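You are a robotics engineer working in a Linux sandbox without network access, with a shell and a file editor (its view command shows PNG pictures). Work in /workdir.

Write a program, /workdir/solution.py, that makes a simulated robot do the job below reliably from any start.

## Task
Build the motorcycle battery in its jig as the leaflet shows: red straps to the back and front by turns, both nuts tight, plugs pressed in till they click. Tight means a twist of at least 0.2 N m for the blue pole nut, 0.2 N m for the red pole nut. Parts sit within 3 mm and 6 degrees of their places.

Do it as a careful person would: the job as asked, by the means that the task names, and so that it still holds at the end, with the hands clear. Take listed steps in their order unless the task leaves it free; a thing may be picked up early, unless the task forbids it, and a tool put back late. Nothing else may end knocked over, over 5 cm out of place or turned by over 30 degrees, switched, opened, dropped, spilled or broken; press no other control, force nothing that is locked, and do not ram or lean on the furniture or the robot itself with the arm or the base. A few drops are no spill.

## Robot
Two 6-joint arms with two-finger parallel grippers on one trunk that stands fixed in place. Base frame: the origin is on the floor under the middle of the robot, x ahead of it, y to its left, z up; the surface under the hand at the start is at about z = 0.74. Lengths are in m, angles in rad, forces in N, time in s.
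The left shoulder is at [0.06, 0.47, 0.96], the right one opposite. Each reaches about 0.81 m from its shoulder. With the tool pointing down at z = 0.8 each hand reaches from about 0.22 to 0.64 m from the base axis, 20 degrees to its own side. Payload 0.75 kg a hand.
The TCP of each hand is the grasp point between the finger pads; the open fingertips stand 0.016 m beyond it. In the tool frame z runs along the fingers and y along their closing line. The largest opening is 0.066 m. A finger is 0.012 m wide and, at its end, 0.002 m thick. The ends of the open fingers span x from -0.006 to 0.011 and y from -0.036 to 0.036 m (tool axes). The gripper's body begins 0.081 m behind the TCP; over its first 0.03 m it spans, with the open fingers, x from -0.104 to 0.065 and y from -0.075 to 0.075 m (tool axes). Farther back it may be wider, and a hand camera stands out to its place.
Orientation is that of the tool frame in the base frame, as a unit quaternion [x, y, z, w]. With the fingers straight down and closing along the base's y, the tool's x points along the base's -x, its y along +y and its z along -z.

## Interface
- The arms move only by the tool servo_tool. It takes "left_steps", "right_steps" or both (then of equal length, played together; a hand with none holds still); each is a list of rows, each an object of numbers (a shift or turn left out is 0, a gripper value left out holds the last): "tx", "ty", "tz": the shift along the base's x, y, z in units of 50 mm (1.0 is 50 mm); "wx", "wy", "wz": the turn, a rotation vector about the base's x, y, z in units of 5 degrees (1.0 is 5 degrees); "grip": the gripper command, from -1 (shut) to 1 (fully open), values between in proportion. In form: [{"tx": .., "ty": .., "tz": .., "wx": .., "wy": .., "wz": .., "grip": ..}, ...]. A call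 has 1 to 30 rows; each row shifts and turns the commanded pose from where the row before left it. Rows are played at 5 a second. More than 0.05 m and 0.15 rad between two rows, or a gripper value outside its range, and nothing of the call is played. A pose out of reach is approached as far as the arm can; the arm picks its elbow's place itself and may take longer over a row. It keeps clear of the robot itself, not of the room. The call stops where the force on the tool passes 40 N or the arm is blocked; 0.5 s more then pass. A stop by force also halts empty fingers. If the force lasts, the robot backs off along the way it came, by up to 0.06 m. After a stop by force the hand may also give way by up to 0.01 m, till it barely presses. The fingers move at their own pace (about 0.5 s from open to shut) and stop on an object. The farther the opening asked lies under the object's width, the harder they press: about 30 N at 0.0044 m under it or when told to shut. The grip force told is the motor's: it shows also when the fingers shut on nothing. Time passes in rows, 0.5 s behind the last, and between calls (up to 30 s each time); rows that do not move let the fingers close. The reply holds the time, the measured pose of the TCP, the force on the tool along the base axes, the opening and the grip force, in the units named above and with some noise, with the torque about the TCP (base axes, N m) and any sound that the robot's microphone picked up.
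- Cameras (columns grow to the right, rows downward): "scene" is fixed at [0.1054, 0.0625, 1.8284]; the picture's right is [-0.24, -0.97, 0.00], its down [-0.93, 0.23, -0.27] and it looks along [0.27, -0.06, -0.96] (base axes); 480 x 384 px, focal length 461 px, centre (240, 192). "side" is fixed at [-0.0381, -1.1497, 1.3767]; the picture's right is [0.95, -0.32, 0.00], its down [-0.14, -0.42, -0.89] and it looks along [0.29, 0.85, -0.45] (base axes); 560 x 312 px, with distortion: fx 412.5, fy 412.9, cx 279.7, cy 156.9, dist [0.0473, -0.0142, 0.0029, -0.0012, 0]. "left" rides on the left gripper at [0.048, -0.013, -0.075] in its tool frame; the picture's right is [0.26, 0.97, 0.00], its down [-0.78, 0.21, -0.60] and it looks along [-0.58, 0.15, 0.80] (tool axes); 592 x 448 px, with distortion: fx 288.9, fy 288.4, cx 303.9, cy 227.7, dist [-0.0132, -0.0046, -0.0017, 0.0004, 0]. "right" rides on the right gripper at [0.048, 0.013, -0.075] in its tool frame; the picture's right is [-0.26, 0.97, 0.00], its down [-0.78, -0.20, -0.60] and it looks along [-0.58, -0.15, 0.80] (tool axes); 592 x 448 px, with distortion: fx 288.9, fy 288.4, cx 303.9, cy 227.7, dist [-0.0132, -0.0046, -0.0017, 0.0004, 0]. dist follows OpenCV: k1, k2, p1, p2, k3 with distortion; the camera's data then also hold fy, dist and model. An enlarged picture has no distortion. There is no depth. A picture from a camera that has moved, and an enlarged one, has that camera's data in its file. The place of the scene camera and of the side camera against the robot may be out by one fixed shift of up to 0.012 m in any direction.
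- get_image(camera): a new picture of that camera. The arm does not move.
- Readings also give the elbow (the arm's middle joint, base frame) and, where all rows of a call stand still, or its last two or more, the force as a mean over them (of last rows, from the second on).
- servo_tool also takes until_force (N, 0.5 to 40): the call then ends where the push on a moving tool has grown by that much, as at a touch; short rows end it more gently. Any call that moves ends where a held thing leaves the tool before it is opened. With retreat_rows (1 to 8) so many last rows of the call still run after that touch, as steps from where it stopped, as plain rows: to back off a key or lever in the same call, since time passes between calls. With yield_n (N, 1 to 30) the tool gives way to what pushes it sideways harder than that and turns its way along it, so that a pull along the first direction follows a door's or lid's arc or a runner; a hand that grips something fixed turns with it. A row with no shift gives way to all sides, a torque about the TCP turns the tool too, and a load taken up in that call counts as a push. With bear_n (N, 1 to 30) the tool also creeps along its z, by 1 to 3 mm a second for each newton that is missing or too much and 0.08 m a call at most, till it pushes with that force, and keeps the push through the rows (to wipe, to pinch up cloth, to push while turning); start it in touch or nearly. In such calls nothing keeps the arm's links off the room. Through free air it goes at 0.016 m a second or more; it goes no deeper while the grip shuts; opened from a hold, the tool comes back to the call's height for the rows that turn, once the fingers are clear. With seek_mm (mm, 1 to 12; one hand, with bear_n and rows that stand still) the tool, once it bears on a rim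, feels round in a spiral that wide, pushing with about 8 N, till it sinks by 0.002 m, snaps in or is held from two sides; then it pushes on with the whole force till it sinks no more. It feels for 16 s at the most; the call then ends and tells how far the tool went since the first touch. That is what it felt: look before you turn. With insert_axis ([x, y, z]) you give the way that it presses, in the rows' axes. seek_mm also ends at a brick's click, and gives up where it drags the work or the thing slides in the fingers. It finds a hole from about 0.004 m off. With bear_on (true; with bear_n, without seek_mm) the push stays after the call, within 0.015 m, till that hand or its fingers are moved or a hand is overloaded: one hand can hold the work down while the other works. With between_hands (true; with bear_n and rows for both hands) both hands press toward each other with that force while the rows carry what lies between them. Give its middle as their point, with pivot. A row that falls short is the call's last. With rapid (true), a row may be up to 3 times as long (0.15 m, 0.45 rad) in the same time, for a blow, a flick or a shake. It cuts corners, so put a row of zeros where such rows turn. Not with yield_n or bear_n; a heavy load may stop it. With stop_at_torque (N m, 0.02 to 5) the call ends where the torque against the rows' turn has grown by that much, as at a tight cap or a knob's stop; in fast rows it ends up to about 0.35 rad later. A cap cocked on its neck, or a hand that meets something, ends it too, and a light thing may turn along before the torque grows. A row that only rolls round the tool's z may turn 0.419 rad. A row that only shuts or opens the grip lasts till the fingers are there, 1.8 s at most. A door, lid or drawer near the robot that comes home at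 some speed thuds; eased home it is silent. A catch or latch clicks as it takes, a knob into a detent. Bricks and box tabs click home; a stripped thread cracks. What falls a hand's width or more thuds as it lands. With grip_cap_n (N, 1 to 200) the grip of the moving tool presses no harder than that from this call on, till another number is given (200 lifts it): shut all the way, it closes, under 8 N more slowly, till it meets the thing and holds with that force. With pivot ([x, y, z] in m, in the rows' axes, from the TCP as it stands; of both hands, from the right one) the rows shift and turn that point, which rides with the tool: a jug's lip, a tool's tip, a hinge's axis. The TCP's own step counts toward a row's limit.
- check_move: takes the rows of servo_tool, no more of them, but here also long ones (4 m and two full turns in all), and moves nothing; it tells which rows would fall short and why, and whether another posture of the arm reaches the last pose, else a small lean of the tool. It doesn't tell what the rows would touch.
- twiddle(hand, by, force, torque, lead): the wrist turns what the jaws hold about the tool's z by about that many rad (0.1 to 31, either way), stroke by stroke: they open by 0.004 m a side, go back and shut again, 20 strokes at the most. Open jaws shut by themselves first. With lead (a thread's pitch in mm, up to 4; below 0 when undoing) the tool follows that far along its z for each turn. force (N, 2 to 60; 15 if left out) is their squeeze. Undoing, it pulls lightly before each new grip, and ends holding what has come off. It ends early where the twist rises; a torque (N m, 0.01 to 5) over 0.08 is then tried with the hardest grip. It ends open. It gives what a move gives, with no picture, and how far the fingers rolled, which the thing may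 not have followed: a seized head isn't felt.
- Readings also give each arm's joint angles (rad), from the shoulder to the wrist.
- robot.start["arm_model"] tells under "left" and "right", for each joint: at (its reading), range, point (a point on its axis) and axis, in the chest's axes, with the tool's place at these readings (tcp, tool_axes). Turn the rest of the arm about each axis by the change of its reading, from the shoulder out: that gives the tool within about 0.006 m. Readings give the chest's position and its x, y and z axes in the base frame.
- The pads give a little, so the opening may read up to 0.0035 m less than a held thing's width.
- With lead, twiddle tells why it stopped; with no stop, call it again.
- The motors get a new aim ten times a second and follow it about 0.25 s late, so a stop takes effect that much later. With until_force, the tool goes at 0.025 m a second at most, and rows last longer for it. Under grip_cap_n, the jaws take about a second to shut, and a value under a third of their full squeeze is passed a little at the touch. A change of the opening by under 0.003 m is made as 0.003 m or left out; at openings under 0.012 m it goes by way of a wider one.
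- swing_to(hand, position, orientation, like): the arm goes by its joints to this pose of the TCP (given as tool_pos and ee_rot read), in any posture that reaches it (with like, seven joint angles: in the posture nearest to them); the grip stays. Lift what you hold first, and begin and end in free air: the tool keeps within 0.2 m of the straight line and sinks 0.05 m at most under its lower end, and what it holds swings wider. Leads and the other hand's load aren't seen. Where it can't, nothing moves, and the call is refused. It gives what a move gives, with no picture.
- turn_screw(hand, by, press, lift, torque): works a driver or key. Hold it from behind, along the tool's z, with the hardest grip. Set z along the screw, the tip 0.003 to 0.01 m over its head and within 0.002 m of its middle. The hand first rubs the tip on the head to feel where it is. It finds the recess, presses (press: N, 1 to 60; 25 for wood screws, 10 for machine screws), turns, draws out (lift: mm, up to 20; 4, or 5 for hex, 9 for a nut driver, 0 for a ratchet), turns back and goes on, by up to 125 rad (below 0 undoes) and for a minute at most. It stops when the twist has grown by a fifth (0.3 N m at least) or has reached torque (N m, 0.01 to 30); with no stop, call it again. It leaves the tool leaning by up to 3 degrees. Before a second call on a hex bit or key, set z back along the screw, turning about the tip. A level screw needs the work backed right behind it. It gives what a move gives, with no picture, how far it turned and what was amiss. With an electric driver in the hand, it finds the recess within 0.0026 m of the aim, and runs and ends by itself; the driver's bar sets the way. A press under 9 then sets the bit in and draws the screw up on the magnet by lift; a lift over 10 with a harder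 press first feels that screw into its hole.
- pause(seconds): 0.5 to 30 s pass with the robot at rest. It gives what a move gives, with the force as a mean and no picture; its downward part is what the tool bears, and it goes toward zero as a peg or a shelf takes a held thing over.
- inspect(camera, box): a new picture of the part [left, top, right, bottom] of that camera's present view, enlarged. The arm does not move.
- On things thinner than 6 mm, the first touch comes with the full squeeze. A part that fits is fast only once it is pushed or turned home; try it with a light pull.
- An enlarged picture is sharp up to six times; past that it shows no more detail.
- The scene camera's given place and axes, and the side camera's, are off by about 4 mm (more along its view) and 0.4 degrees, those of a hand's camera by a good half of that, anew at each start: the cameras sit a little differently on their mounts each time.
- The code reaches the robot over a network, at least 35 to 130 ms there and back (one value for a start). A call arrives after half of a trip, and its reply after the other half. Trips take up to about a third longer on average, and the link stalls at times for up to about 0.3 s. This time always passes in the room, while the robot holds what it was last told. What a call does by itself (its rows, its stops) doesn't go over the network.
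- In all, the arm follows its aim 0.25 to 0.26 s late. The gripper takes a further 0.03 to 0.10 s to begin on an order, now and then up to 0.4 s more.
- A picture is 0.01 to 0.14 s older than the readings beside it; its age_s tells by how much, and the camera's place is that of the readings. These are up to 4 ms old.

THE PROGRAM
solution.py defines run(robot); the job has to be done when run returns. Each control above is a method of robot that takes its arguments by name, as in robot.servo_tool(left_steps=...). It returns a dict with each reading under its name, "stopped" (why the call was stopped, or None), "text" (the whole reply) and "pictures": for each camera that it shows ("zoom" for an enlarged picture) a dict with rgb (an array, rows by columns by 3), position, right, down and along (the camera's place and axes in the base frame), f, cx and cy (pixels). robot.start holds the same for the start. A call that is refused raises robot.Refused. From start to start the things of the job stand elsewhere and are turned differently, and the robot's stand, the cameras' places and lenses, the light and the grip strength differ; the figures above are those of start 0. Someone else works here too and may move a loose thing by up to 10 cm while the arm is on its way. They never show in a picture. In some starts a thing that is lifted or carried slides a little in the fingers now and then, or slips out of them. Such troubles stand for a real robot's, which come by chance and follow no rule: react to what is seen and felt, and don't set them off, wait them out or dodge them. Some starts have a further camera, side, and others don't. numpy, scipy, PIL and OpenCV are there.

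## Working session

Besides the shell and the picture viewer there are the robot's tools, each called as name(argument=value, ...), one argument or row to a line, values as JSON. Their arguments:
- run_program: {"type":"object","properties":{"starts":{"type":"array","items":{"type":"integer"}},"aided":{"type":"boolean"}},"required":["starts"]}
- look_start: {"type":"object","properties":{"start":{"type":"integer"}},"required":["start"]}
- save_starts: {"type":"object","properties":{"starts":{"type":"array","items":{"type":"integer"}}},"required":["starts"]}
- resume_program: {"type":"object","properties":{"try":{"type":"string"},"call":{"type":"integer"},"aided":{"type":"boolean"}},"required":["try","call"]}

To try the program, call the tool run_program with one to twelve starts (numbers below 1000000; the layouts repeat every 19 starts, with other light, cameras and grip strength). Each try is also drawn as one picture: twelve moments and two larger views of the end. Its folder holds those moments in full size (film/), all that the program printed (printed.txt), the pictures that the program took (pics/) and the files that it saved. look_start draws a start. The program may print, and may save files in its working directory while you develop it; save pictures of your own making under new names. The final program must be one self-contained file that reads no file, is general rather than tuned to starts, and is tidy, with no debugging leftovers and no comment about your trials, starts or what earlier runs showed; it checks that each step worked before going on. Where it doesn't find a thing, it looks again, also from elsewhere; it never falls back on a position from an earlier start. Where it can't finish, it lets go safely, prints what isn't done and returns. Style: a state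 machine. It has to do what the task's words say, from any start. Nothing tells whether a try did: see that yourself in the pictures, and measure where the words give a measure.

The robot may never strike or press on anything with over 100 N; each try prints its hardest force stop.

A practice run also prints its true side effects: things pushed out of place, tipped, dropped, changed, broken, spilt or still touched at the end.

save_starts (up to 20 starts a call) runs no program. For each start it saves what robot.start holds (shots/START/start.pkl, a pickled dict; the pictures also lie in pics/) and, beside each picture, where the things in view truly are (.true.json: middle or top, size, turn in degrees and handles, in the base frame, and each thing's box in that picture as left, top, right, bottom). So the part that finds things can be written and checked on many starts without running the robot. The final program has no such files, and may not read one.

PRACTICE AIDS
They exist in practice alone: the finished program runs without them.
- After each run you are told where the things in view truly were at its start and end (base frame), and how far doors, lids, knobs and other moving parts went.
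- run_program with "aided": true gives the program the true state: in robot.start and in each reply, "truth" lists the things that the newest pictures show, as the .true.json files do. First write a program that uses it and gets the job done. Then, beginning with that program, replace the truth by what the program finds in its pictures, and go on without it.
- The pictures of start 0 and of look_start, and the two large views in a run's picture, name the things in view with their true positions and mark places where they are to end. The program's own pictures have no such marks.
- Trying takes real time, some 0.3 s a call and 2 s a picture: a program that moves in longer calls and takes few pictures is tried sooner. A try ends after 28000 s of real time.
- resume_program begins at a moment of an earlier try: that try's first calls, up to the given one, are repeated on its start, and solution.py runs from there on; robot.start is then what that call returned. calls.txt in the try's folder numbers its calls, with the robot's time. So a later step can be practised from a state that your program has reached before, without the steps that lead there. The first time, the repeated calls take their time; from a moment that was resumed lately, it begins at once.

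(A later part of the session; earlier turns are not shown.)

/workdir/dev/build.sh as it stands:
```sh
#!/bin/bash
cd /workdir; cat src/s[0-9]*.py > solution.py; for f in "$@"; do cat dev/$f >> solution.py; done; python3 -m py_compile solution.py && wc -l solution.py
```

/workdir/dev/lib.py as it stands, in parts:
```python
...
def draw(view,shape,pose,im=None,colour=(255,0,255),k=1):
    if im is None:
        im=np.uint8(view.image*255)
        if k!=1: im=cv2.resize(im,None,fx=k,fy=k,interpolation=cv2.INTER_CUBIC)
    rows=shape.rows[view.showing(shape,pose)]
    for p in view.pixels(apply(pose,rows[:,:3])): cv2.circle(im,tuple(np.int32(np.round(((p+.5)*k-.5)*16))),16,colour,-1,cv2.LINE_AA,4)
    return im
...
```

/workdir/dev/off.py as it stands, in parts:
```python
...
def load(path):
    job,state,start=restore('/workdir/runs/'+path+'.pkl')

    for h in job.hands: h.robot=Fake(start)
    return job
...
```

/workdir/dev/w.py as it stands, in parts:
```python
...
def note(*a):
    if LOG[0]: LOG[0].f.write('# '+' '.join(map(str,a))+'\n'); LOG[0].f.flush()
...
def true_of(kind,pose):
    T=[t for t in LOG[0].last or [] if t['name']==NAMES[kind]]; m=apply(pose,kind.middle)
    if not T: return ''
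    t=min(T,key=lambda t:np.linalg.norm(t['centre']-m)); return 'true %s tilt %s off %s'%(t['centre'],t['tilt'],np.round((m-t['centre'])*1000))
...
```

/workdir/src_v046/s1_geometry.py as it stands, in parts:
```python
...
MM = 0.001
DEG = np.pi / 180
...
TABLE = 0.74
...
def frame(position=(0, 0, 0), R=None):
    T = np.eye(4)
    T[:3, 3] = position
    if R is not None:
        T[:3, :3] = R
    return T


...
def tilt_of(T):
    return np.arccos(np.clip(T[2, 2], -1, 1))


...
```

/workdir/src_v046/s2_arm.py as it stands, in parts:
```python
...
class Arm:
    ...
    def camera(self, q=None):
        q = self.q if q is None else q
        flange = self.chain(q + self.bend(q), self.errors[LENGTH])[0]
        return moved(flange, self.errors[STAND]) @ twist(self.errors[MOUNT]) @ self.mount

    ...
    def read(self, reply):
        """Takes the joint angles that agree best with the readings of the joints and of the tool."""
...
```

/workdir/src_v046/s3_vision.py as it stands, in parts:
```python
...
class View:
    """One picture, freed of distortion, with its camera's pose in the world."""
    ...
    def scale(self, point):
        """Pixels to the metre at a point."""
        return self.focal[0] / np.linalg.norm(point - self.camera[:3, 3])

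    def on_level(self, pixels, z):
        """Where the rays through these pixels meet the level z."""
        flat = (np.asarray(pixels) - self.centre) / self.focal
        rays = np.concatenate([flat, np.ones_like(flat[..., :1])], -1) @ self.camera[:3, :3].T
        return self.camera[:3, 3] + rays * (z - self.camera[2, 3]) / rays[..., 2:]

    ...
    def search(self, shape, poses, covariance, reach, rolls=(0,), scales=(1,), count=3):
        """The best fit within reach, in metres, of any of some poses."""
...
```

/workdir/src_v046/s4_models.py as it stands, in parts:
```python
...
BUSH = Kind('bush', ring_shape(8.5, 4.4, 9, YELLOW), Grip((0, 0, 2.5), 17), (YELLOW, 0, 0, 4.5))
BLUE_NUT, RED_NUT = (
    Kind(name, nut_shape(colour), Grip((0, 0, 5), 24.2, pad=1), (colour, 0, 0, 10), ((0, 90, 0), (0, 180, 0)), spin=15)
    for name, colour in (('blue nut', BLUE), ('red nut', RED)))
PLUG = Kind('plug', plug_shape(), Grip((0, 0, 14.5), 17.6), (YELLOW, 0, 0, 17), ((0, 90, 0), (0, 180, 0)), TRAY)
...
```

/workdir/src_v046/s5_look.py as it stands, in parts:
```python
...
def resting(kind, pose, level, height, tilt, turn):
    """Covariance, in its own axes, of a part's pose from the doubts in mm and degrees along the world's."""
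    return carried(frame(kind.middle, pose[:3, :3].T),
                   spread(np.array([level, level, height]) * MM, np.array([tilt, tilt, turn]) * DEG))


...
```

View /workdir/pics/s.png

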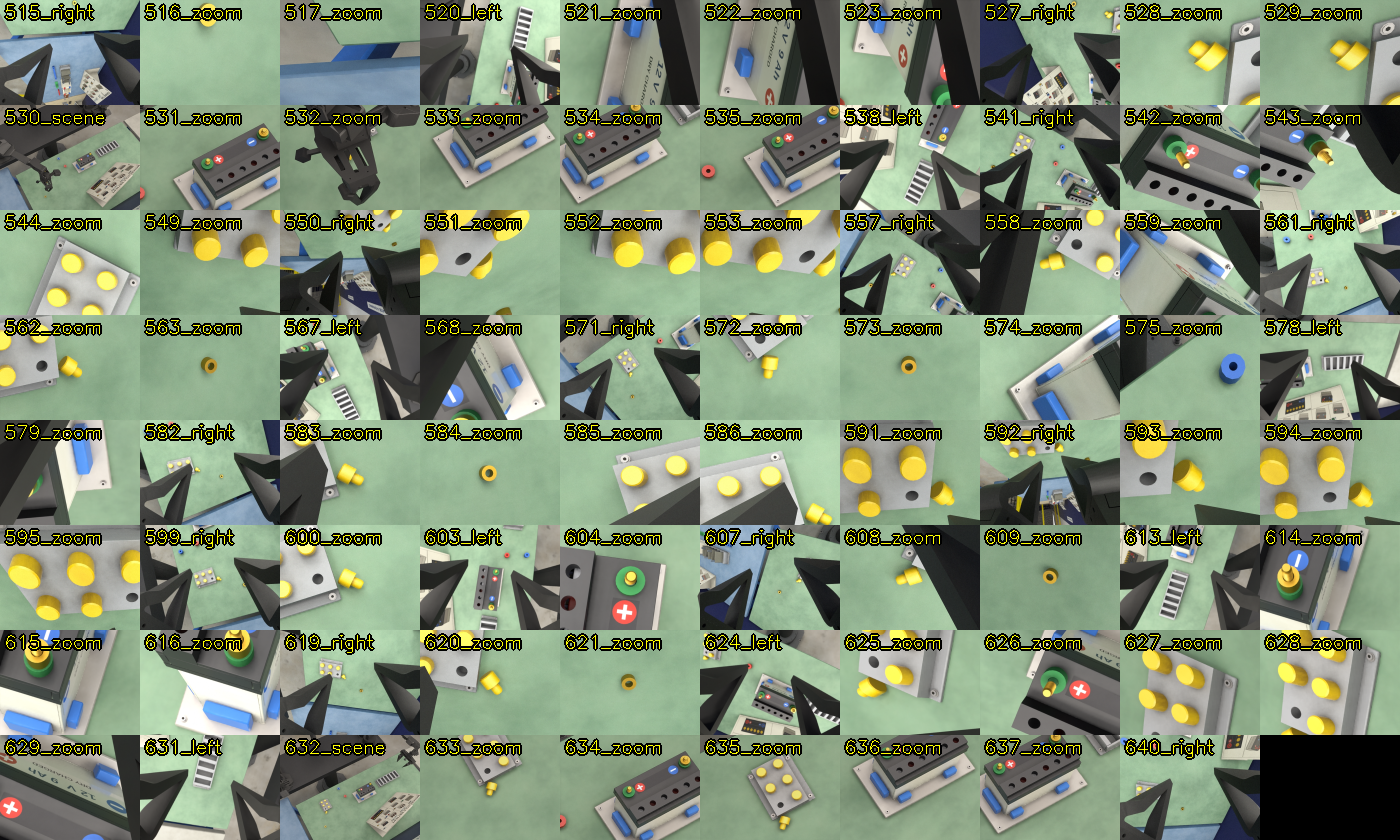

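```bash
cd /workdir && cat src/s6_plan.py
```

```text
# ---------------------------------------------------------------- the table, and ways to move things

TRAVEL = TABLE + 0.18           # height at which the lowest point of hand and load passes over all else
LOW = TABLE + 0.03              # and at which a load is carried where nothing is in its way
TABLE_FRONT = -0.19             # how far the table can be used in front of the case's middle
RELAY_PLACES = [(0.32, -0.12), (0.32, -0.03), (0.32, 0.03), (0.32, 0.12), (0.52, -0.2), (0.5, 0.28)]
HAND_BODY = [Solid([oblong((-x, x), (-y, y), z)
                    for x, y in ((0.021, 0.076), (0.033, 0.01)) for z in (-0.112, -0.0795)]),
             box((0.02, -0.025, -0.12), (0.067, 0.025, -0.071)),
             box((-0.105, -0.026, -0.14), (-0.02, 0.026, -0.086)),
             column(0, 0, 0.045, -0.25, -0.11)]
HAND_CLOUD = np.concatenate([solid.cloud(0.012) for solid in finger_solids(0.04) + HAND_BODY])
LEANS = sorted(np.arange(-175, 181, 5) * DEG, key=abs)
MAX_SLANT = 56 * DEG

# gap: how much wider than the part the fingers open; reach and grasp: the tool's pose in the part's axes as
# it takes the part and as it then holds it; target: where the part is to go; last: whether that is its seat.
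Move = namedtuple('Move', 'cost arm part grip gap lean reach grasp target last', defaults=[None] * 9)
NO_MOVE = Move(np.inf)


class Part:
    def __init__(self, kind, pose, supplied=False):
        self.kind, self.pose, self.supplied = kind, pose, supplied
        self.fitted = self.on_thread = False
        self.failures = []          # arms and leans with which moving it went wrong

    @property
    def shape(self):
        return self.kind.supplied if self.supplied else self.kind.shape


class Relief:
    """The height of what stands on the table, widened by a margin."""

    CELL, CORNER, SIZE = 3 * MM, np.array([0.0, -0.75]), np.array([300, 500])

    def __init__(self, points, margin):
        heights = np.full(self.SIZE, TABLE)
        np.maximum.at(heights, self.cells(points), points[:, 2])
        size = 2 * round(margin / self.CELL) + 1
        self.heights = cv2.dilate(heights, cv2.getStructuringElement(cv2.MORPH_ELLIPSE, (size, size)))

    def cells(self, points):
        index = np.clip((points[..., :2] - self.CORNER) / self.CELL, 0, self.SIZE - 1).astype(int)
        return index[..., 0], index[..., 1]

    def headroom(self, points):
        return points[:, 2] - self.heights[self.cells(points)]

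    def level(self, view, pixel):
        """The height of the surface on which a small thing that shows at a pixel would lie."""
        ray = view.on_level(pixel, np.arange(TABLE + 0.15, TABLE, -2 * MM)[:, None])
        return self.heights[self.cells(ray[np.argmax(self.headroom(ray) < 6 * MM)])]


class Table:
    """What is known to stand on the table."""

    def __init__(self, case, leaflet):
        self.case, self.leaflet = case, leaflet
        self.middle = np.array([case[0, 3] + TABLE_FRONT + 0.08, 0])        # the place that both arms reach best
        self.parts = []
        walls = np.r_[CASE.cloud(), UNDER_COVER.cloud()]
        walls = np.r_[walls[walls[:, 2] < RIM - MM], CASE.rows[:, :3]]
        self.fixed = np.r_[apply(case, walls), apply(leaflet, LEAFLET.solids[0][0].cloud(6 * MM))]
        self.pockets = None
        self.holders = Shape()

    def place_holders(self):
        """The rack and the tray are grids of pockets, which are told from the parts that stand in them."""
        self.pockets = []
        for holder in (RACK, TRAY):
            feet = [apply(inverse(self.case), part.pose[:3, 3]) for part in self.parts
                    if part.supplied and part.kind.holder is holder]
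            for a, b in itertools.product(feet, feet):
                foot = apply(self.case, (a[0], b[1], holder.height))
                if np.linalg.norm(a - b) < 0.06 and not self.has_pocket(holder, foot):
                    self.pockets.append((holder, foot))
                    pose = frame(foot, self.case[:3, :3])
                    self.fixed = np.r_[self.fixed, apply(pose, holder.solid.cloud())]
                    self.holders.solids.append((holder.screen if holder is TRAY else holder.solid, inverse(pose)))

    def has_pocket(self, holder, point, aside=0.0):
        """Whether a pocket lies about so far aside of a point; at first any point may have one."""
        return self.pockets is None or any(holder is other and np.linalg.norm((point - foot)[:2]) < aside + 0.012
                                           for other, foot in self.pockets)

    def obstacles(self, but=None):
        return np.concatenate([self.fixed] + [apply(part.pose, part.kind.cloud)
                                              for part in self.parts if part is not but])

    def ledges(self):
        """The relief of all that a part can come to lie on, which the sloping leaflet is not."""
        points = self.obstacles()
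        return Relief(points[apply(inverse(self.leaflet), points)[:, 0] < -MM], 3 * MM)

    def neighbours(self, part):
        """The small loose parts close to one."""
        return [other for other in self.parts
                if other is not part and other.kind.round and not (other.fitted or other.supplied)
                and np.linalg.norm((other.pose - part.pose)[:3, 3]) < 0.05]

    def blockers(self, but=()):
        """The shapes that may hide others, but for some parts or shapes."""
        things = [(part.kind.shape, part.pose) for part in self.parts if part not in but]
        things += [(CASE, self.case), (LEAFLET, self.leaflet), (self.holders, np.eye(4))]
        return [(shape, pose, 0.3 * MM) for shape, pose in things if shape not in but]

    def coloured(self, colour):
        """Clouds of points over the known things that have a colour throughout."""
        return [apply(self.case, block.points) for block in JIG_BLOCKS if colour == BLUE] + [
            apply(part.pose, part.kind.cloud) for part in self.parts if part.kind.round and part.kind.colour == colour]

    def explains(self, view, pixel, colour, level):
        """Whether a patch of colour, seen over a level, is printed on the leaflet or belongs to a known part."""
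        end, eye = apply(inverse(self.leaflet), [view.on_level(pixel, level), view.camera[:3, 3]])
        if LEAFLET.hides(end[None], eye, 0)[0]:
            return True
        marks = [apply(part.pose, part.kind.mark) for part in self.parts if part.kind.colour == colour]
        return any(np.linalg.norm(view.pixels(mark) - pixel) < 0.012 * view.scale(mark) for mark in marks)

    def has_room_for(self, new):
        """Whether a part that seems new is not just a known one, seen again, or a block of the jig."""
        middle = apply(new.pose, new.kind.middle)
        return all(block.distance(apply(inverse(self.case), middle)) > 0 for block in JIG_BLOCKS) and all(
            np.linalg.norm(apply(part.pose, part.kind.middle) - middle) > 0.014
            for part in self.parts if part.kind.colour == new.kind.colour and part.kind.round == new.kind.round)

    def free_spots(self, part, rest):
        """Stances with room around them in which the part can be put down: between the arms, or before one."""
        relief = Relief(self.obstacles(part), 3 * MM)
        free = relief.heights == TABLE
        free[:int(max(0.22, self.case[0, 3] + TABLE_FRONT) / relief.CELL)] = False
        room = distance_transform_edt(free) * relief.CELL
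        places = np.array(list(itertools.product(np.arange(0.26, 0.66, 0.012), np.arange(-0.36, 0.36, 0.012))))
        for yaw in [0] if part.kind.round and abs(rest[2, 2]) > 0.9 else np.arange(0, 360, 30) * DEG:
            pose = frame(R=rot_z(yaw)) @ rest
            footprint = np.unique(np.round(apply(pose, part.kind.cloud)[:, :2] / (8 * MM)), axis=0) * 8 * MM
            gap = room[relief.cells(places[:, None] + footprint)].min(1)
            merit = np.where(gap > 0.012, np.minimum(gap, 0.05), -1)
            for best in {np.argmax(merit - 0.25 * np.linalg.norm(places - wish, axis=1)) for wish in RELAY_PLACES}:
                if merit[best] > 0:
                    yield Stance(self, part, moved(pose, (*places[best], TABLE)))


def clearance(tool, solids, points):
    """The least distance of the hand from some points."""
    local, least = apply(inverse(tool), points), 0.012
    for solid in solids:
        near = local[((local > solid.points.min(0) - least) & (local < solid.points.max(0) + least)).all(1)]
        least = min(least, solid.distance(near).min(initial=least))
    return least


def trunk_gap(arm, tool):
    """How far the hand, where the robot reckons it to be, stays from the robot's own trunk."""
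    if tool[0, 3] > 0.38:
        return 0.1
    x, y, z = apply(arm.chain(arm.joints_for(tool))[0], HAND_CLOUD).T
    return min(np.maximum(x - 0.18, z - 0.83).min(), np.max([x - 0.15, 0.36 - abs(y), z - 0.95], axis=0).min())


def hover(arm, tool, height, point=FINGERTIP):
    """The pose raised, and tipped toward the shoulder about a point of the tool if it is too far."""
    tool = raised(tool, height)
    pivot = apply(tool, point)
    tip = turned_about(pivot, rot(unit(np.cross(UP, arm.shoulder - pivot)) * DEG))
    for _ in range(35):
        if arm.stretch(tool) < 0.598:
            break
        tool = tip @ tool
    return tool


class Stance:
    """A pose of a part, from which it has to go straight up by so much, and how it can be held there.

    gap: how much wider than the part the fingers are around it; aside: how far it is off their middle.
    """

    def __init__(self, table, part, pose, rise=0.03, gap=12 * MM, aside=0.0, grip=None):
        self.table, self.part, self.pose, self.rise, self.gap, self.aside = table, part, pose, rise, gap, aside
        self.grip = grip or part.kind.grip_at(pose)
        self.tilt = 0 if self.grip.swings else tilt_of(pose)
        self.floor = min(TABLE, apply(pose, part.kind.cloud)[:, 2].min())
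        self.efforts = functools.cache(self.efforts)

    def points(self):
        points = self.table.obstacles(self.part)
        return points[np.linalg.norm(points - self.pose[:3, 3] - 0.1 * UP, axis=1) < 0.27]

    def swing(self, grip, turn):
        """How far the part is off upright about the line between the fingers, if it swings back by itself."""
        return np.arctan2(self.pose[2, :3] @ rot_z(turn)[:, 0], self.pose[2, 2]) if grip.swings else 0

    def reach(self, grip, turn, slide, lean):
        """The tool's pose for a hold."""
        return self.pose @ grip.grasp(turn, slide, lean - self.swing(grip, turn)) @ frame((0, self.aside, 0))

    def efforts(self, arm, grip, lean):
        """What speaks against each of a grip's holds."""
        if abs(abs(lean) - self.tilt) > MAX_SLANT or np.linalg.norm(self.pose[:3, 3] - arm.shoulder) > 0.95:
            return np.full(len(grip.holds), np.inf)
        return np.array([np.inf if grip.swings and abs(lean - self.swing(grip, turn)) > 92 * DEG else
                         self.effort(arm, grip, self.reach(grip, turn, slide, lean)) + abs(slide) / 0.04
                         for turn, slide in grip.holds])

    def least_effort(self, arms):
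        return min(self.efforts(arm, self.grip, lean).min() for arm in arms for lean in LEANS[::3])

    def effort(self, arm, grip, tool, slack=0.0):
        """What speaks against a pose of the tool here; slack widens the limits."""
        slant = np.arccos(np.clip(-tool[2, 2], -1, 1))
        opened = min(grip.width + self.gap, MAX_OPENING)
        solids = finger_solids(opened, 0 if self.aside else grip.width if self.tilt > 0.3 else opened)
        lowest = min(apply(tool, finger.points)[:, 2].min() for finger in solids) - self.floor
        if slant > MAX_SLANT + slack / 3 or lowest < -(0.5 + 20 * slack) * MM:
            return np.inf
        if (strain := arm.strain(tool)) >= 1 + slack:
            return np.inf
        strain = max(strain, arm.strain(raised(tool, self.rise)), (0.03 - trunk_gap(arm, tool)) / 0.02)
        if strain >= 1 + slack:
            return np.inf
        above = hover(arm, tool, 0.07)
        fingers = clearance(tool, solids, self.points)
        body = min(clearance(tool, HAND_BODY, self.points),
                   apply(tool, HAND_CLOUD[HAND_CLOUD[:, 2] < -0.06])[:, 2].min() - TABLE,
                   clearance(above, solids + HAND_BODY, self.points) if above[2, 2] != tool[2, 2] else 1)
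        if fingers < (0.5 - 10 * slack) * MM or body < (3 - 10 * slack) * MM:
            return np.inf
        return (0.5 * (slant / (25 * DEG)) ** 2 + (tool[2, 1] / 0.3) ** 2 + 2 * strain ** 2
                + 2 * max(0, 1 - fingers / (5 * MM)) ** 2 + 3 * max(0, 1 - body / (12 * MM)) ** 2)


def skim(arm, relief, goal, corners):
    """The poses in which the held part follows some corners as low as it can; the hand turns on the longest leg."""
    foot, load = arm.foot(), arm.load()
    stops = np.array([apply(arm.tool(), foot), *corners, apply(goal, foot)])
    lengths = np.linalg.norm(np.diff(stops[:, :2], axis=0), axis=1)
    q0, q1, tools = arm.q, arm.joints_for(goal), [arm.tool()]
    for leg, length in enumerate(lengths):
        turning = leg == lengths.argmax()
        count = int(max(length / 0.025, turning * np.abs(q1 - q0).max() / 0.14)) + 1
        for t in np.arange(1, count + 1) / count:
            tool = arm.tool(q0 + t * (q1 - q0)) if turning else tools[-1]
            tools.append(moved(tool, (1 - t) * stops[leg] + t * stops[leg + 1] - apply(tool, foot)))
    feet = np.array([apply(tool, foot)[2] for tool in tools])
    heights = np.maximum(LOW, feet + [0.014 - relief.headroom(apply(tool, load)).min() for tool in tools])
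    heights = maximum_filter1d(heights, 3)
    heights[[0, -1]] = np.maximum(heights, feet)[[0, -1]]
    heights[-2] = heights[-2:].max()
    return [hover(arm, tool, height, foot) for tool, height in zip(tools, heights - feet)]


def low_route(arm, table, goal):
    """The way for a held part on which it would fall least far and into the open; None if there is none."""
    relief, foot = Relief(table.obstacles(arm.part), 0.021), arm.foot()
    start, end = (apply(inverse(table.case) @ tool, foot) for tool in (arm.tool(), goal))
    front = -CASE_X - 0.035 - arm.part.kind.cloud[:, 0].max()
    gate, corner = (front, end[1], end[2]), (front, np.sign(start[1]) * (CASE_Y + 0.07), end[2])
    limit = max(0.9, arm.strain(arm.tool()), arm.strain(goal)) + 0.1

    def risk(tools):
        feet = np.array([apply(inverse(table.case) @ tool, foot) for tool in [arm.tool(), *tools, goal]])
        near = (feet[:, 0] > front + 0.02) & (np.abs(feet[:, 1]) < CASE_Y + 0.1)
        behind = (feet[:, 0] > 0.02) & (np.abs(feet[:, 1]) < CASE_Y + 0.06)
        return np.linalg.norm(np.diff(feet, axis=0), axis=1) @ (feet[:, 2] * (1 + near + 2 * behind))[1:]

    routes = [skim(arm, relief, goal, [apply(table.case, point) for point in corners])
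              for corners in ([], [gate], [corner, gate])]
    return next((tools for tools in sorted(routes, key=risk)
                 if all(arm.strain(tool) < limit and trunk_gap(arm, tool) > 0.008 for tool in tools)), None)


def best_move(arms, start, end, limit=np.inf):
    """The easiest way for one arm to take a part from one stance to another, if it costs less than the limit."""
    part, grip, best = start.part, start.grip, NO_MOVE._replace(cost=limit)
    if grip.swings and end.tilt:
        return NO_MOVE
    for lean, arm in itertools.product((np.pi / 2, -np.pi / 2) if grip.by_ends else LEANS, arms):
        slants = np.abs(abs(lean) - np.array([start.tilt, end.tilt]))
        if slants.max() > MAX_SLANT or 0.5 * (slants ** 2).sum() / (25 * DEG) ** 2 > best.cost:
            continue
        warned = sum(3 for failed in part.failures if failed[0] is arm and abs(failed[1] - lean) < 8 * DEG)
        picks = start.efforts(arm, grip, lean) + (0.3 if lean < 0 else 0) + warned
        if picks.min() >= best.cost:
            continue
        places = end.efforts(arm, grip, lean)
        i, j = (picks.argmin(), places.argmin()) if part.kind.round else [(picks + places).argmin()] * 2
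        if picks[i] + places[j] < best.cost:
            reach = inverse(part.pose) @ start.reach(grip, *grip.holds[i], lean)
            grasp = grip.grasp(*grip.holds[i], lean)
            target = end.pose @ frame(R=rot_z(grip.holds[j, 0] - grip.holds[i, 0]))
            best = Move(picks[i] + places[j], arm, part, grip, start.gap, lean, reach, grasp, target, False)
    return best if best.arm else NO_MOVE


def awkward(table, part):
    """Costs and stances in which the fingers, as they shut, have to push or turn a small part into their grip."""
    kind = part.kind
    for grip, side, yaw in itertools.product((kind.grip, kind.end_grip), (0, -1, 1), (0, -1, 1)):
        gap = MAX_OPENING - grip.width if side else 12 * MM
        pose = turned_about(apply(part.pose, kind.middle), rot_z(25 * DEG * yaw)) @ part.pose
        yield (2 * abs(side) + 3 * abs(yaw) * np.sin(tilt_of(pose)),
               Stance(table, part, pose, gap=gap, aside=side * (gap / 2 - 6 * MM), grip=grip))


def relay(arms, starts, spots, goal, best):
    """The first move of a way over spots on the table, if one is easier than the best move so far."""
    detour = 8.0 if goal.part.kind.holder else 4.0
    reached = [(cost, start, None) for cost, start in starts]
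    while reached:
        cost, stance, first = reached.pop(min(range(len(reached)), key=lambda k: reached[k][0]))
        if cost >= best.cost:
            break
        if first and stance not in spots:
            continue
        spots = [spot for spot in spots if spot is not stance]
        move = best_move(arms, stance, goal, best.cost - cost)
        if move.arm:
            best = (first or move._replace(last=True))._replace(cost=cost + move.cost)
        for spot in spots if cost + detour < best.cost and cost < 4 * detour else ():
            move = best_move(arms, stance, spot, best.cost - cost - detour)
            if move.arm:
                reached.append((cost + detour + move.cost, spot, first or move))
    return best


def make_room(table, arms):
    """A move that takes a small part away from the middle of the table."""
    def distance(thing):
        return np.linalg.norm(thing.pose[:2, 3] - table.middle)

    for part in sorted(table.parts, key=distance):
        if part.kind.round and not (part.fitted or part.supplied) and distance(part) < 0.11:
            start = Stance(table, part, part.pose)
            spots = [spot for spot in table.free_spots(part, np.eye(4)) if distance(spot) > 0.13]
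            moves = [best_move(arms, start, spot) for spot in spots]
            if any(move.arm for move in moves):
                return min(moves, key=lambda move: move.cost)
    return NO_MOVE


def pushes(table, arms, part):
    """Yields the straight pushes with the shut fingertips that bring a part to a better place."""
    solid, wide = (Relief(table.obstacles(part), margin) for margin in (0, 9 * MM))
    cloud = apply(part.pose, part.kind.cloud)
    low = cloud[cloud[:, 2] < cloud[:, 2].min() + 0.02]
    middle, top = low.mean(0), low[:, 2].max()
    hands = [(arm, frame(R=rot(np.r_[lean, 0] * DEG) @ hand_axes(yaw * DEG, 0)) @ frame(-FINGERTIP)) for arm in arms
             for yaw in range(0, 360, 15) for lean in itertools.product((-32, -18, -6, 6, 18, 32), repeat=2)]
    before, during = (Stance(table, thing, part.pose, gap=0) for thing in (Part(part.kind, None), part))

    def overlap(shift):
        return np.mean(solid.headroom(cloud + shift) < -4 * MM)

    def trouble(shift):
        return (min(Stance(table, part, moved(part.pose, shift)).least_effort(arms), 15)
                + 40 * np.linalg.norm((middle + shift)[:2] - table.middle))

    now = trouble(np.zeros(3))
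    for R in map(rot_z, np.arange(0, 360, 30) * DEG):
        along, across, _ = ((low - middle) @ R).T
        gap = 0.014 * R[:, 0]
        first = np.r_[middle[:2], top - 7 * MM] + along[np.abs(across) < 0.01].min(initial=0) * R[:, 0] - gap
        first[2] = max(first[2], wide.heights[wide.cells(first)] + 3 * MM)
        efforts = [before.effort(arm, SHUT, moved(hand, first), 0.15) for arm, hand in hands]
        for shift in np.outer((0.012, 0.025, 0.05, 0.075, 0.1), R[:, 0]):
            efforts = [effort if effort == np.inf else
                       max(effort, during.effort(arm, SHUT, moved(hand, first + gap + shift), 0.15))
                       for effort, (arm, hand) in zip(efforts, hands)]
            if (min(efforts) == np.inf or first[2] > top - 2 * MM or overlap(shift) > overlap(0) + 0.02
                    or (middle + shift)[0] < min(table.case[0, 3] + TABLE_FRONT + 0.05, middle[0] - MM)):
                break
            if (then := trouble(shift)) < now:
                arm, hand = hands[np.argmin(efforts)]
                reach, target = inverse(part.pose) @ moved(hand, first), moved(part.pose, gap + shift)
                yield Move(then + min(efforts) / 3, arm, part, SHUT, 0, 0, reach, reach, target, False)


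def plan(table, arms, parts, goal):
    """The first move on the easiest way to bring one of some like parts to a goal, by way of the table if need be."""
    kind, best = parts[0].kind, NO_MOVE
    starts = [Stance(table, part, part.pose)
              for part in sorted(parts, key=lambda part: np.linalg.norm((part.pose - goal.pose)[:2, 3]))]
    for start in starts:
        move = best_move(arms, start, goal, best.cost - 0.5)
        best = move._replace(last=True) if move.arm else best
    for start, plain in [(start, True) for start in starts] + [(start, False) for start in starts if kind.round]:
        rests = [rest for rest in kind.rests if tilt_of(rest) < start.tilt + 0.7
                 and (kind.round or max(rest[2, 2], rest[2, :3] @ start.pose[2, :3]) > 0.7)]
        spots = [spot for rest in rests for spot in table.free_spots(start.part, rest)] if best.cost > 4 else []
        best = relay(arms, [(0, start)] if plain else awkward(table, start.part), spots, goal, best)
        if best.arm:
            return best
    if not kind.round and min(start.least_effort(arms) for start in starts) < np.inf:
        best = make_room(table, arms)
    moves = (move for part in parts if not part.supplied for move in pushes(table, arms, part))
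    return best if best.arm else min(moves, key=lambda move: move.cost, default=NO_MOVE)


def best_stroke(table, arms, nut):
    """The arm, its lean and the highest and lowest turn between which it can best screw a nut on."""
    stance, turns = Stance(table, nut, nut.pose, 0.015, 9 * MM), nut.kind.grip.holds[:, 0]
    best = 0, None
    for lean, arm in itertools.product(np.arange(0, 51, 5) * DEG, arms):
        easy = np.tile(stance.efforts(arm, stance.grip, lean) < 1.7 + 0.5 * (lean / (25 * DEG)) ** 2, 2)
        for first in range(len(turns)):
            count = np.argmin(np.r_[easy[first:first + len(turns) - 3], False]) - 1
            merit = count / (1 + (lean / (30 * DEG)) ** 2)
            if merit > best[0]:
                best = merit, (arm, lean, turns[first] + count * turns[1], turns[first])
    return best[1]
```

```bash
cd /workdir && cat src/s3_vision.py; cat runs/046_start109/pics/500_zoom.json; cat dev/off.py | head -30
```

```text
# ---------------------------------------------------------------- matching shapes to pictures

ANY, BRIGHT, DARK, RED, BLUE, YELLOW, GREEN, NOT_BLUE = range(8)

PAD = 80            # pixels of empty border around a picture that is searched
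CLEAR = 0.05        # the merit of a patch of colour that the light alone does not make

# score: the share of a shape's edges that is found; evidence also grows with their number.
Fit = namedtuple('Fit', 'pose score evidence information')


def channels(rgb):
    """What is higher inside an edge of each kind than outside it."""
    r, g, b = rgb[..., 0], rgb[..., 1], rgb[..., 2]
    total = r + g + b + 0.2
    light = 0.35 * np.log(total)
    blue = (b - r) / total
    return np.stack([light, light, -light, (r - np.maximum(g, b)) / total, blue,
                     1.3 * (0.65 * r + 0.35 * g - b) / total, (2 * g - r - b) / total, -blue], -1)


class Shape:
    """Points on the edges of a thing, and the solids with which it hides them.

    A row holds a point, the edge's direction, the way into the thing, the kind of edge and
    two face normals: the edge shows where just one of those faces is turned to the eye.
    A round thing has a spin: how far it may have to be turned about its axis to fit.
    """

    def __init__(self, *placed):
        self.rows = np.zeros((0, 16))
        self.solids = []
        self.spin = None
        for shape, pose in placed:
            rows = shape.rows.copy()
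            rows[:, :3] = apply(pose, rows[:, :3])
            for k in (3, 6, 10, 13):
                rows[:, k:k + 3] = rows[:, k:k + 3] @ pose[:3, :3].T
            self.rows = np.r_[self.rows, rows]
            self.solids += [(solid, back @ np.linalg.inv(pose)) for solid, back in shape.solids]

    def add(self, solid):
        self.solids.append((solid, np.eye(4)))

    def line(self, a, b, inward, kind, count, faces=(UP, -UP)):
        a, b = np.array(a, float), np.array(b, float)
        t = (np.arange(count)[:, None] + 1) / (count + 1)
        rest = np.r_[unit(b - a), inward, kind, faces[0], faces[1]]
        self.rows = np.r_[self.rows, np.c_[a + (b - a) * t, np.tile(rest, (count, 1))]]

    def rectangle(self, x, y, z, kind, counts):
        for k in (0, 1):
            self.line((x[0], y[k], z), (x[1], y[k], z), (0, 1 - 2 * k, 0), kind, counts[0])
            self.line((x[k], y[0], z), (x[k], y[1], z), (1 - 2 * k, 0, 0), kind, counts[1])

    def circle(self, centre, radius, kind, count=20, axes=np.eye(3)):
        for d in polygon(0, 0, 0, 1, count) @ axes.T:
            along = np.cross(axes[:, 2], d) * MM
            self.line(centre + radius * d - along, centre + radius * d + along, -d, kind, 1)

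    def outline(self, layers, kind, around=1, upward=3):
        """The silhouette of a convex body given as polygons, one above the other."""
        layers = np.array(layers)
        ahead = np.roll(layers, -1, 1)
        sides = unit(np.cross(ahead[:-1] - layers[:-1], layers[1:] - layers[:-1]))
        ends = np.broadcast_to(UP, sides[:1].shape)
        faces = np.r_[-ends, sides, ends]
        around = np.broadcast_to(around, layers.shape[1])
        upward = np.broadcast_to(upward, len(sides))
        for i, j in np.ndindex(layers.shape[:2]):
            pair = faces[i, j], faces[i + 1, j]
            self.line(layers[i, j], ahead[i, j], -pair[0] - pair[1], kind, around[j], pair)
            if i < len(sides):
                pair = sides[i, j - 1], sides[i, j]
                self.line(layers[i, j], layers[i + 1, j], -pair[0] - pair[1], kind, upward[i], pair)

    def body(self, layers, kind, around=1, upward=3):
        self.outline(layers, kind, around, upward)
        self.add(Solid(layers))

    def cloud(self):
        return np.concatenate([apply(inverse(back), solid.cloud()) for solid, back in self.solids])

    def hides(self, points, eye, margin):
        hidden = np.zeros(len(points), bool)
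        for solid, back in self.solids:
            hidden |= solid.hides(apply(back, points), apply(back, eye), margin)
        return hidden


class View:
    """One picture, freed of distortion, with its camera's pose in the world."""

    def __init__(self, picture, camera=None):
        self.focal = np.array([picture['f'], picture.get('fy', picture['f'])])
        self.centre = np.array([picture['cx'], picture['cy']]) - 0.5
        rgb = picture['rgb']
        if 'dist' in picture:
            matrix = np.r_[np.c_[np.diag(self.focal), self.centre], [[0, 0, 1]]]
            rgb = cv2.undistort(rgb, matrix, np.array(picture['dist'], float))
        self.image = rgb.astype(np.float32) / 255
        self.size = np.array(rgb.shape[1::-1])
        self.camera = told_pose(picture) if camera is None else camera
        self.blockers = []
        self.known_slopes = {}

    def pixels(self, points):
        X = apply(inverse(self.camera), points)
        return X[..., :2] / np.maximum(X[..., 2:], 1e-4) * self.focal + self.centre

    def scale(self, point):
        """Pixels to the metre at a point."""
        return self.focal[0] / np.linalg.norm(point - self.camera[:3, 3])

    def on_level(self, pixels, z):
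        """Where the rays through these pixels meet the level z."""
        flat = (np.asarray(pixels) - self.centre) / self.focal
        rays = np.concatenate([flat, np.ones_like(flat[..., :1])], -1) @ self.camera[:3, :3].T
        return self.camera[:3, 3] + rays * (z - self.camera[2, 3]) / rays[..., 2:]

    def sees(self, points, border=4):
        u = self.pixels(points)
        seen = ((u > border) & (u < self.size - 1 - border)).all(-1)
        for shape, pose, margin in self.blockers:
            back = inverse(pose)
            seen[seen] = ~shape.hides(apply(back, points[seen]), apply(back, self.camera[:3, 3]), margin)
        return seen

    def showing(self, shape, pose):
        """Which of the shape's edge points can be seen."""
        eye = apply(inverse(pose), self.camera[:3, 3])
        rows = shape.rows
        toward = unit(eye - rows[:, :3])
        shown = (toward * rows[:, 10:13]).sum(1) * (toward * rows[:, 13:16]).sum(1) < 0
        shown[shown] = self.sees(apply(pose, rows[shown, :3]))
        shown[shown] = ~shape.hides((rows[:, :3] + 0.7 * MM * toward)[shown], eye, -0.2 * MM)
        return shown

    def normals(self, rows, pose):
        u, along, inside = (self.pixels(apply(pose, rows[:, :3] + 1e-4 * d))
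                            for d in (0, rows[:, 3:6], rows[:, 6:9]))
        across = unit(along - u)[:, ::-1] * (-1, 1)
        return u, across * np.where((across * (inside - u)).sum(1) < 0, -1, 1)[:, None]

    def match(self, u, across, kinds, reach):
        """For each point the distance to the likeliest edge across it, and that edge's weight."""
        steps = np.arange(-np.ceil(reach) - 4, np.ceil(reach) + 5)
        profile = 0
        for aside in (-1.5, 0, 1.5):
            at = (u + aside * across[:, ::-1] * (-1, 1))[:, None] + across[:, None] * steps[:, None]
            profile += cv2.remap(self.image, np.float32(at), None, cv2.INTER_LINEAR,
                                 borderMode=cv2.BORDER_REPLICATE) / 3
        slopes = gaussian_filter1d(channels(profile), 0.9, axis=1, order=1, mode='nearest')
        slopes[..., ANY] = np.sqrt(slopes[..., ANY] ** 2 + 0.5 * (slopes[..., [RED, BLUE, GREEN]] ** 2).sum(-1))
        each = np.arange(len(u))
        g = slopes[each, :, kinds]
        peaks = (g >= np.roll(g, 1, 1)) & (g > np.roll(g, -1, 1)) & (g > 0.004) & (np.abs(steps) <= reach + 1)
        merit = peaks * np.sqrt(np.clip(g, 0, 0.06)) * np.exp(-(steps / reach) ** 2)
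        best = np.clip(merit.argmax(1), 1, len(steps) - 2)
        a, b, c = (g[each, best + k] for k in (-1, 0, 1))
        distance = steps[best] + np.clip(0.5 * (a - c) / np.minimum(a - 2 * b + c, -1e-9), -1, 1)
        return distance, peaks[each, best] * np.clip(b / 0.02, 0, 1)

    def washed_out(self, u, across):
        """Whether the picture is overexposed on both sides of each point, so that no edge can show there."""
        at = np.float32(u[:, None] + across[:, None] * np.array([[-1.5], [1.5]]))
        return (cv2.remap(self.image, at, None, cv2.INTER_LINEAR).mean(-1) > 0.95).all(1)

    def jacobian(self, rows, pose, across):
        """Pixels across each edge for a twist of the thing in its own axes."""
        T = inverse(self.camera) @ pose
        X = apply(T, rows[:, :3])
        scaled = across * self.focal / X[:, 2:]
        g = np.c_[scaled, -(scaled * X[:, :2]).sum(1) / X[:, 2]] @ T[:3, :3]
        return np.c_[g, np.cross(rows[:, :3], g)]

    def fit(self, shape, expected, covariance, pose):
        """Pulls the shape onto the picture's edges, beginning at a pose."""
        blur = float(np.clip(self.scale(pose[:3, 3]) / 4000, 1, 2))
        prior = np.linalg.inv(covariance + 1e-12 * np.eye(6))
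        if shape.spin is not None:
            prior = block_diag(np.linalg.inv(covariance[:5, :5]), (shape.spin + 1e-4) ** -2)
        for turn, reach in enumerate(blur * np.array([8, 6, 4, 3, 2, 2])):
            if turn in (0, 2):
                rows = shape.rows[self.showing(shape, pose)]
            if len(rows) < 10:
                return Fit(expected, 0.0, -np.inf, np.zeros((6, 6)))
            u, across = self.normals(rows, pose)
            distance, weight = self.match(u, across, rows[:, 9].astype(int), reach)
            J = self.jacobian(rows, pose, across)
            pull = prior @ untwist(inverse(expected) @ pose)
            step = np.zeros(6)
            for width in (reach, reach / 2, max(0.6 * blur, reach / 4)):
                w = 0.3 * weight / (1 + ((distance - J @ step) / width) ** 2) ** 2 / blur ** 2
                information = J.T @ (J * w[:, None])
                step = np.linalg.solve(information + prior, J.T @ (w * distance) - pull)
            pose = pose @ twist(step)
        hits = (weight * np.exp(-((distance - J @ step) / blur) ** 2))[~self.washed_out(u, across)]
        if shape.spin is not None:
            pose = pose @ frame(R=rot_z(-untwist(inverse(expected) @ pose)[5]))
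        return Fit(pose, hits.sum() / max(len(hits), len(rows) / 2), (hits - 0.3).sum(), information)

    def slopes(self, cell):
        """The slopes of each channel, down and to the right, in the picture made so many times smaller."""
        if cell not in self.known_slopes:
            small = channels(cv2.GaussianBlur(self.image, (0, 0), max(1.0, 0.7 * cell))[::cell, ::cell])
            self.known_slopes[cell] = [np.pad(g.transpose(2, 0, 1), ((0, 0), (PAD, PAD), (PAD, PAD)))
                                       for g in np.gradient(small, axis=(0, 1))]
        return self.known_slopes[cell]

    def guesses(self, shape, pose, reach, rolls, scales):
        """The merits and poses at which the shape, shifted in the picture by up to reach pixels, meets most edges."""
        rows = shape.rows[self.showing(shape, pose)]
        count = len(rows)
        if count < 10:
            return []
        rows = rows[::count // 300 + 1]
        kinds = rows[:, 9].astype(int)
        u, across = self.normals(rows, pose)
        cell = max(1, round(reach / 16))
        m = int(reach / cell) + 1
        down, right = (sliding_window_view(g, (2 * m + 1,) * 2, (1, 2)) for g in self.slopes(cell))
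        middle = u.mean(0)
        X = apply(inverse(self.camera) @ pose, rows[:, :3].mean(0))
        found = []
        for roll, scale in itertools.product(rolls, scales):
            R = rot_z(roll)[:2, :2]
            x, y = np.round(((u - middle) @ R.T * scale + middle) / cell).astype(int).T + PAD - m
            nx, ny = np.float32(R @ across.T)[..., None, None]
            slope = nx * right[kinds, y, x] + ny * down[kinds, y, x]
            slope[kinds == ANY] = np.abs(slope[kinds == ANY])
            merit = (np.clip(slope, -0.01, 0.03).mean(0) - 0.004) * np.sqrt(count)
            peaks = np.argwhere(merit == cv2.dilate(merit, np.ones((5, 5))))
            for y, x in sorted(peaks, key=lambda peak: -merit[tuple(peak)])[:3]:
                ray = unit(np.r_[X[:2] / X[2] + cell * np.array([x - m, y - m]) / self.focal, 1])
                change = frame(R=rot(np.cross(unit(X), ray))) @ frame(X * (1 / scale - 1), rot(unit(X) * roll))
                found.append((merit[y, x], self.camera @ change @ inverse(self.camera) @ pose))
        return found

    def search(self, shape, poses, covariance, reach, rolls=(0,), scales=(1,), count=3):
        """The best fit within reach, in metres, of any of some poses."""
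        guesses = [(merit, pose, start) for pose in poses for merit, start in
                   self.guesses(shape, pose, reach * self.scale(apply(pose, shape.rows[:, :3].mean(0))), rolls, scales)]
        starts = [guess[1:] for guess in sorted(guesses, key=lambda guess: -guess[0])[:count]]
        return max((self.fit(shape, pose, covariance, start @ frame(R=rot_z(spin)))
                    for pose, start in starts + [(poses[0], poses[0])] for spin in {0, shape.spin or 0}),
                   key=lambda fit: fit.evidence)

    def patches(self, colour, size, known):
        """The middles and merits of patches of a colour that are about so many pixels across, the best first.

        What some known clouds of points cover is left out.
        """
        r, g, b = np.moveaxis(self.image, -1, 0)
        tint = {RED: r - np.maximum(g, b) - np.maximum(g - b, 0), GREEN: g - np.maximum(r, b),
                BLUE: b - np.maximum(r, g), YELLOW: np.minimum(r, g) - b - np.abs(r - g) / 2}[colour]
        tint /= r + g + b + 0.2
        for cloud in known:
            cv2.fillConvexPoly(tint, cv2.convexHull(np.int32(np.clip(self.pixels(cloud), -1, self.size))), 0)
        near = cv2.GaussianBlur(tint, (0, 0), size / 4)
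        merit = np.minimum(near, near - cv2.GaussianBlur(tint, (0, 0), size))
        peaks = np.argwhere((merit == cv2.dilate(merit, np.ones((int(size) | 1,) * 2))) & (merit > 0.02))
        return sorted(((peak[::-1], merit[tuple(peak)]) for peak in peaks), key=lambda patch: -patch[1])


def told_pose(picture):
    u, _, v = np.linalg.svd(np.c_[picture['right'], picture['down'], picture['along']])
    return frame(picture['position'], u @ v)

{"position": [0.459, -0.3367, 1.0804], "right": [-0.8603, 0.4986, -0.1062], "down": [0.4312, 0.8228, 0.3701], "along": [0.2718, 0.2726, -0.9229], "f": 1431.9, "cx": 666.0, "cy": 389.9, "age_s": 0.04}exec(open('/workdir/dev/w.py').read().replace('# ---- dev only','exec(open("/workdir/dev/lib.py").read())'))
def load(path):
    job,state,start=restore('/workdir/runs/'+path+'.pkl')

    for h in job.hands: h.robot=Fake(start)
    return job
View.search=_search
def cks(run,a=0,b=9999): return [run+'/'+os.path.basename(f)[:-4] for f in sorted(glob.glob(f'/workdir/runs/{run}/ck*.pkl')) if a<=int(f[-8:-4])<=b]
def pic_view(job,run,name):
    p=json.load(open(f'/workdir/runs/{run}/pics/{name}.json')); p['rgb']=cv2.imread(f'/workdir/runs/{run}/pics/{name}.png')[...,::-1].copy()
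    arm=job.hands['right' in name]; q=arm.solve(told_pose(p)@inverse(arm.mount)); v=View(p,arm.camera(q))
    v.blockers=[(hand_shadow(MAX_OPENING),arm.tool(q),1.2*MM)]; return v
def fix_holders(T):
    T.pockets=[(TRAY if h.height==TRAY.height else RACK,f) for h,f in T.pockets]
```

```bash
cd /workdir && cat dev/lib.py | head -20; cat > dev/t4.py <<'E'
exec(open('/workdir/dev/off.py').read())
import json
ims=[]
for n in ('494','500','505','563','573','584','609','621'):
    p=json.load(open(f'/workdir/runs/046_start109/pics/{n}_zoom.json')); p['rgb']=cv2.imread(f'/workdir/runs/046_start109/pics/{n}_zoom.png')[...,::-1].copy()
    v=View(p); c=v.on_level(v.size/2,TABLE+0.0045); out=[]
    for kind,rest in((BUSH,BUSH.rests[0]),(BUSH,BUSH.rests[1]),(PLUG,PLUG.rests[0]),(PLUG,PLUG.rests[2])):
        pose=frame((c[0],c[1],TABLE))@rest
        f=v.search(kind.shape,[pose],resting(kind,pose,6,1.2,0.7,6),6*MM); g=v.search(kind.shape,[pose],resting(kind,pose,30,30,6,6),6*MM)
        out.append('%s %.2f %d (%.2f %d dz %.0f)'%(kind.name,f.score,f.evidence,g.score,g.evidence,(g.pose[2,3]-pose[2,3])*1000))
        if len(out)==1: ims.append(cv2.resize(draw(v,kind.shape,f.pose)[124:324,196:396],(330,330)))
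    print(n,np.round(c,3),'d %.2f'%np.linalg.norm(c-v.camera[:3,3]),'px/mm %.1f'%(v.scale(c)/1000),out)
cv2.imwrite('/workdir/pics/s.png',np.vstack([np.hstack(ims[:4]),np.hstack(ims[4:])])[...,::-1])
E
python3 dev/t4.py
```

```text
"""dev: loads the sources into this namespace"""
import glob,pickle,json,sys,time,os
for _f in sorted(glob.glob('/workdir/src/s[0-9]*.py')): exec(compile(open(_f).read(),_f,'exec'))
np.set_printoptions(precision=4,suppress=True,linewidth=200)
class Fake:
    def __init__(s,start): s.start=start
def start_of(n): return pickle.load(open(f'/workdir/shots/{n}/start.pkl','rb'))
def draw(view,shape,pose,im=None,colour=(255,0,255),k=1):
    if im is None:
        im=np.uint8(view.image*255)
        if k!=1: im=cv2.resize(im,None,fx=k,fy=k,interpolation=cv2.INTER_CUBIC)
    rows=shape.rows[view.showing(shape,pose)]
    for p in view.pixels(apply(pose,rows[:,:3])): cv2.circle(im,tuple(np.int32(np.round(((p+.5)*k-.5)*16))),16,colour,-1,cv2.LINE_AA,4)
    return im
def sheet(tiles,n,path):
    H=max(t.shape[0] for t in tiles); W=max(t.shape[1] for t in tiles)
    tiles=[np.pad(t,((0,H-t.shape[0]),(0,W-t.shape[1]),(0,0))) for t in tiles]
    while len(tiles)%n: tiles.append(tiles[0]*0)
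    cv2.imwrite(path,np.vstack([np.hstack(tiles[i:i+n]) for i in range(0,len(tiles),n)])[...,::-1])
def refine(build,p,free,items,reaches=(6,4,3,2,2),sig=0.003,quiet=False):
494 [ 0.618 -0.32   0.744] d 0.41 px/mm 3.5 ['bush 0.85 55 (0.95 66 dz -1)', 'bush 0.21 -9 (0.26 -4 dz -14)', 'plug 0.27 -2 (0.55 22 dz -42)', 'plug 0.32 1 (0.57 26 dz -17)']
500 [ 0.618 -0.319  0.744] d 0.37 px/mm 3.8 ['bush 0.83 54 (0.93 64 dz 2)', 'bush 0.23 -6 (0.30 0 dz -29)', 'plug 0.23 -5 (0.52 21 dz -40)', 'plug 0.34 4 (0.50 19 dz -17)']
505 [ 0.615 -0.322  0.744] d 0.41 px/mm 3.4 ['bush 0.82 53 (0.94 65 dz -0)', 'bush 0.19 -11 (0.24 -5 dz -20)', 'plug 0.26 -3 (0.52 19 dz -37)', 'plug 0.19 -10 (0.58 27 dz -22)']
563 [ 0.625 -0.331  0.744] d 0.45 px/mm 3.2 ['bush 0.66 36 (0.94 65 dz 5)', 'bush 0.22 -7 (0.25 -5 dz 2)', 'plug 0.24 -5 (0.49 17 dz -24)', 'plug 0.29 -1 (0.49 18 dz -17)']
573 [ 0.622 -0.321  0.744] d 0.42 px/mm 3.4 ['bush 0.83 53 (0.94 64 dz 0)', 'bush 0.23 -7 (0.29 -1 dz -13)', 'plug 0.21 -8 (0.33 2 dz -10)', 'plug 0.23 -6 (0.55 24 dz -22)']
584 [ 0.624 -0.33   0.744] d 0.38 px/mm 3.8 ['bush 0.72 43 (0.94 65 dz 5)', 'bush 0.22 -8 (0.26 -3 dz -20)', 'plug 0.25 -4 (0.50 18 dz -38)', 'plug 0.38 7 (0.59 28 dz -16)']
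609 [ 0.62  -0.316  0.744] d 0.42 px/mm 3.4 ['bush 0.85 56 (0.94 65 dz 0)', 'bush 0.23 -7 (0.33 3 dz 0)', 'plug 0.30 0 (0.57 24 dz -39)', 'plug 0.25 -4 (0.57 25 dz -19)']
621 [ 0.622 -0.319  0.744] d 0.41 px/mm 3.5 ['bush 0.85 55 (0.95 65 dz -2)', 'bush 0.22 -7 (0.26 -3 dz -3)', 'plug 0.22 -7 (0.57 24 dz -36)', 'plug 0.23 -6 (0.55 24 dz -27)']
```

View /workdir/pics/s.png

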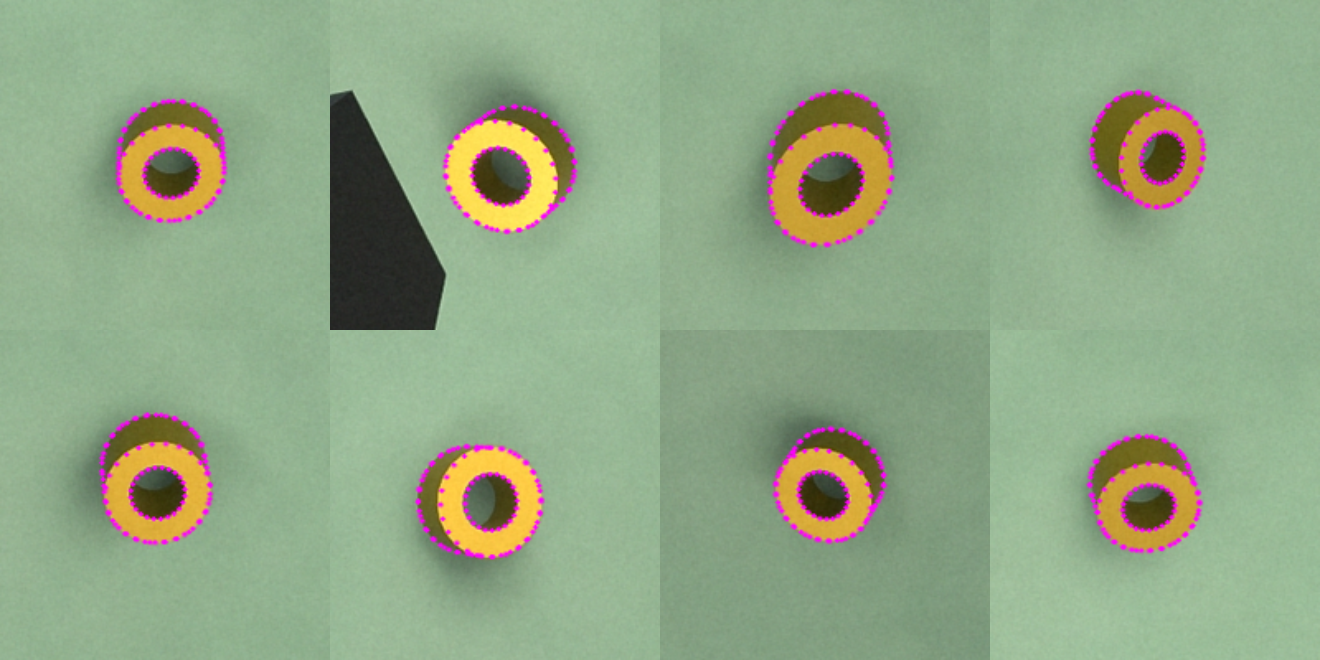

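```bash
cd /workdir && cat > dev/st.py <<'E'
STOP=lambda job,state: job.steps and job.steps[0].kind is BLUE_NUT
_examine=examine
def examine(eye,table,rivals,missing,leniency):
    n=len(table.parts); _examine(eye,table,rivals,missing,leniency)
    if len(table.parts)>n: p=table.parts[-1]; note('ADDED',p.kind.name,p.pose[:3,3],'tilt %d'%(tilt_of(p.pose)/DEG),p.supplied,true_of(p.kind,p.pose))
    else: note('REJECTED',[(r[0].kind.name,round(r[1].score,2),r[2]) for r in sorted(rivals,key=lambda r:-r[1].evidence)[:2]],rivals[0][0].pose[:3,3],[k.name for k in missing])
E
dev/build.sh w.py st.py
```

```text
2444 solution.py
```

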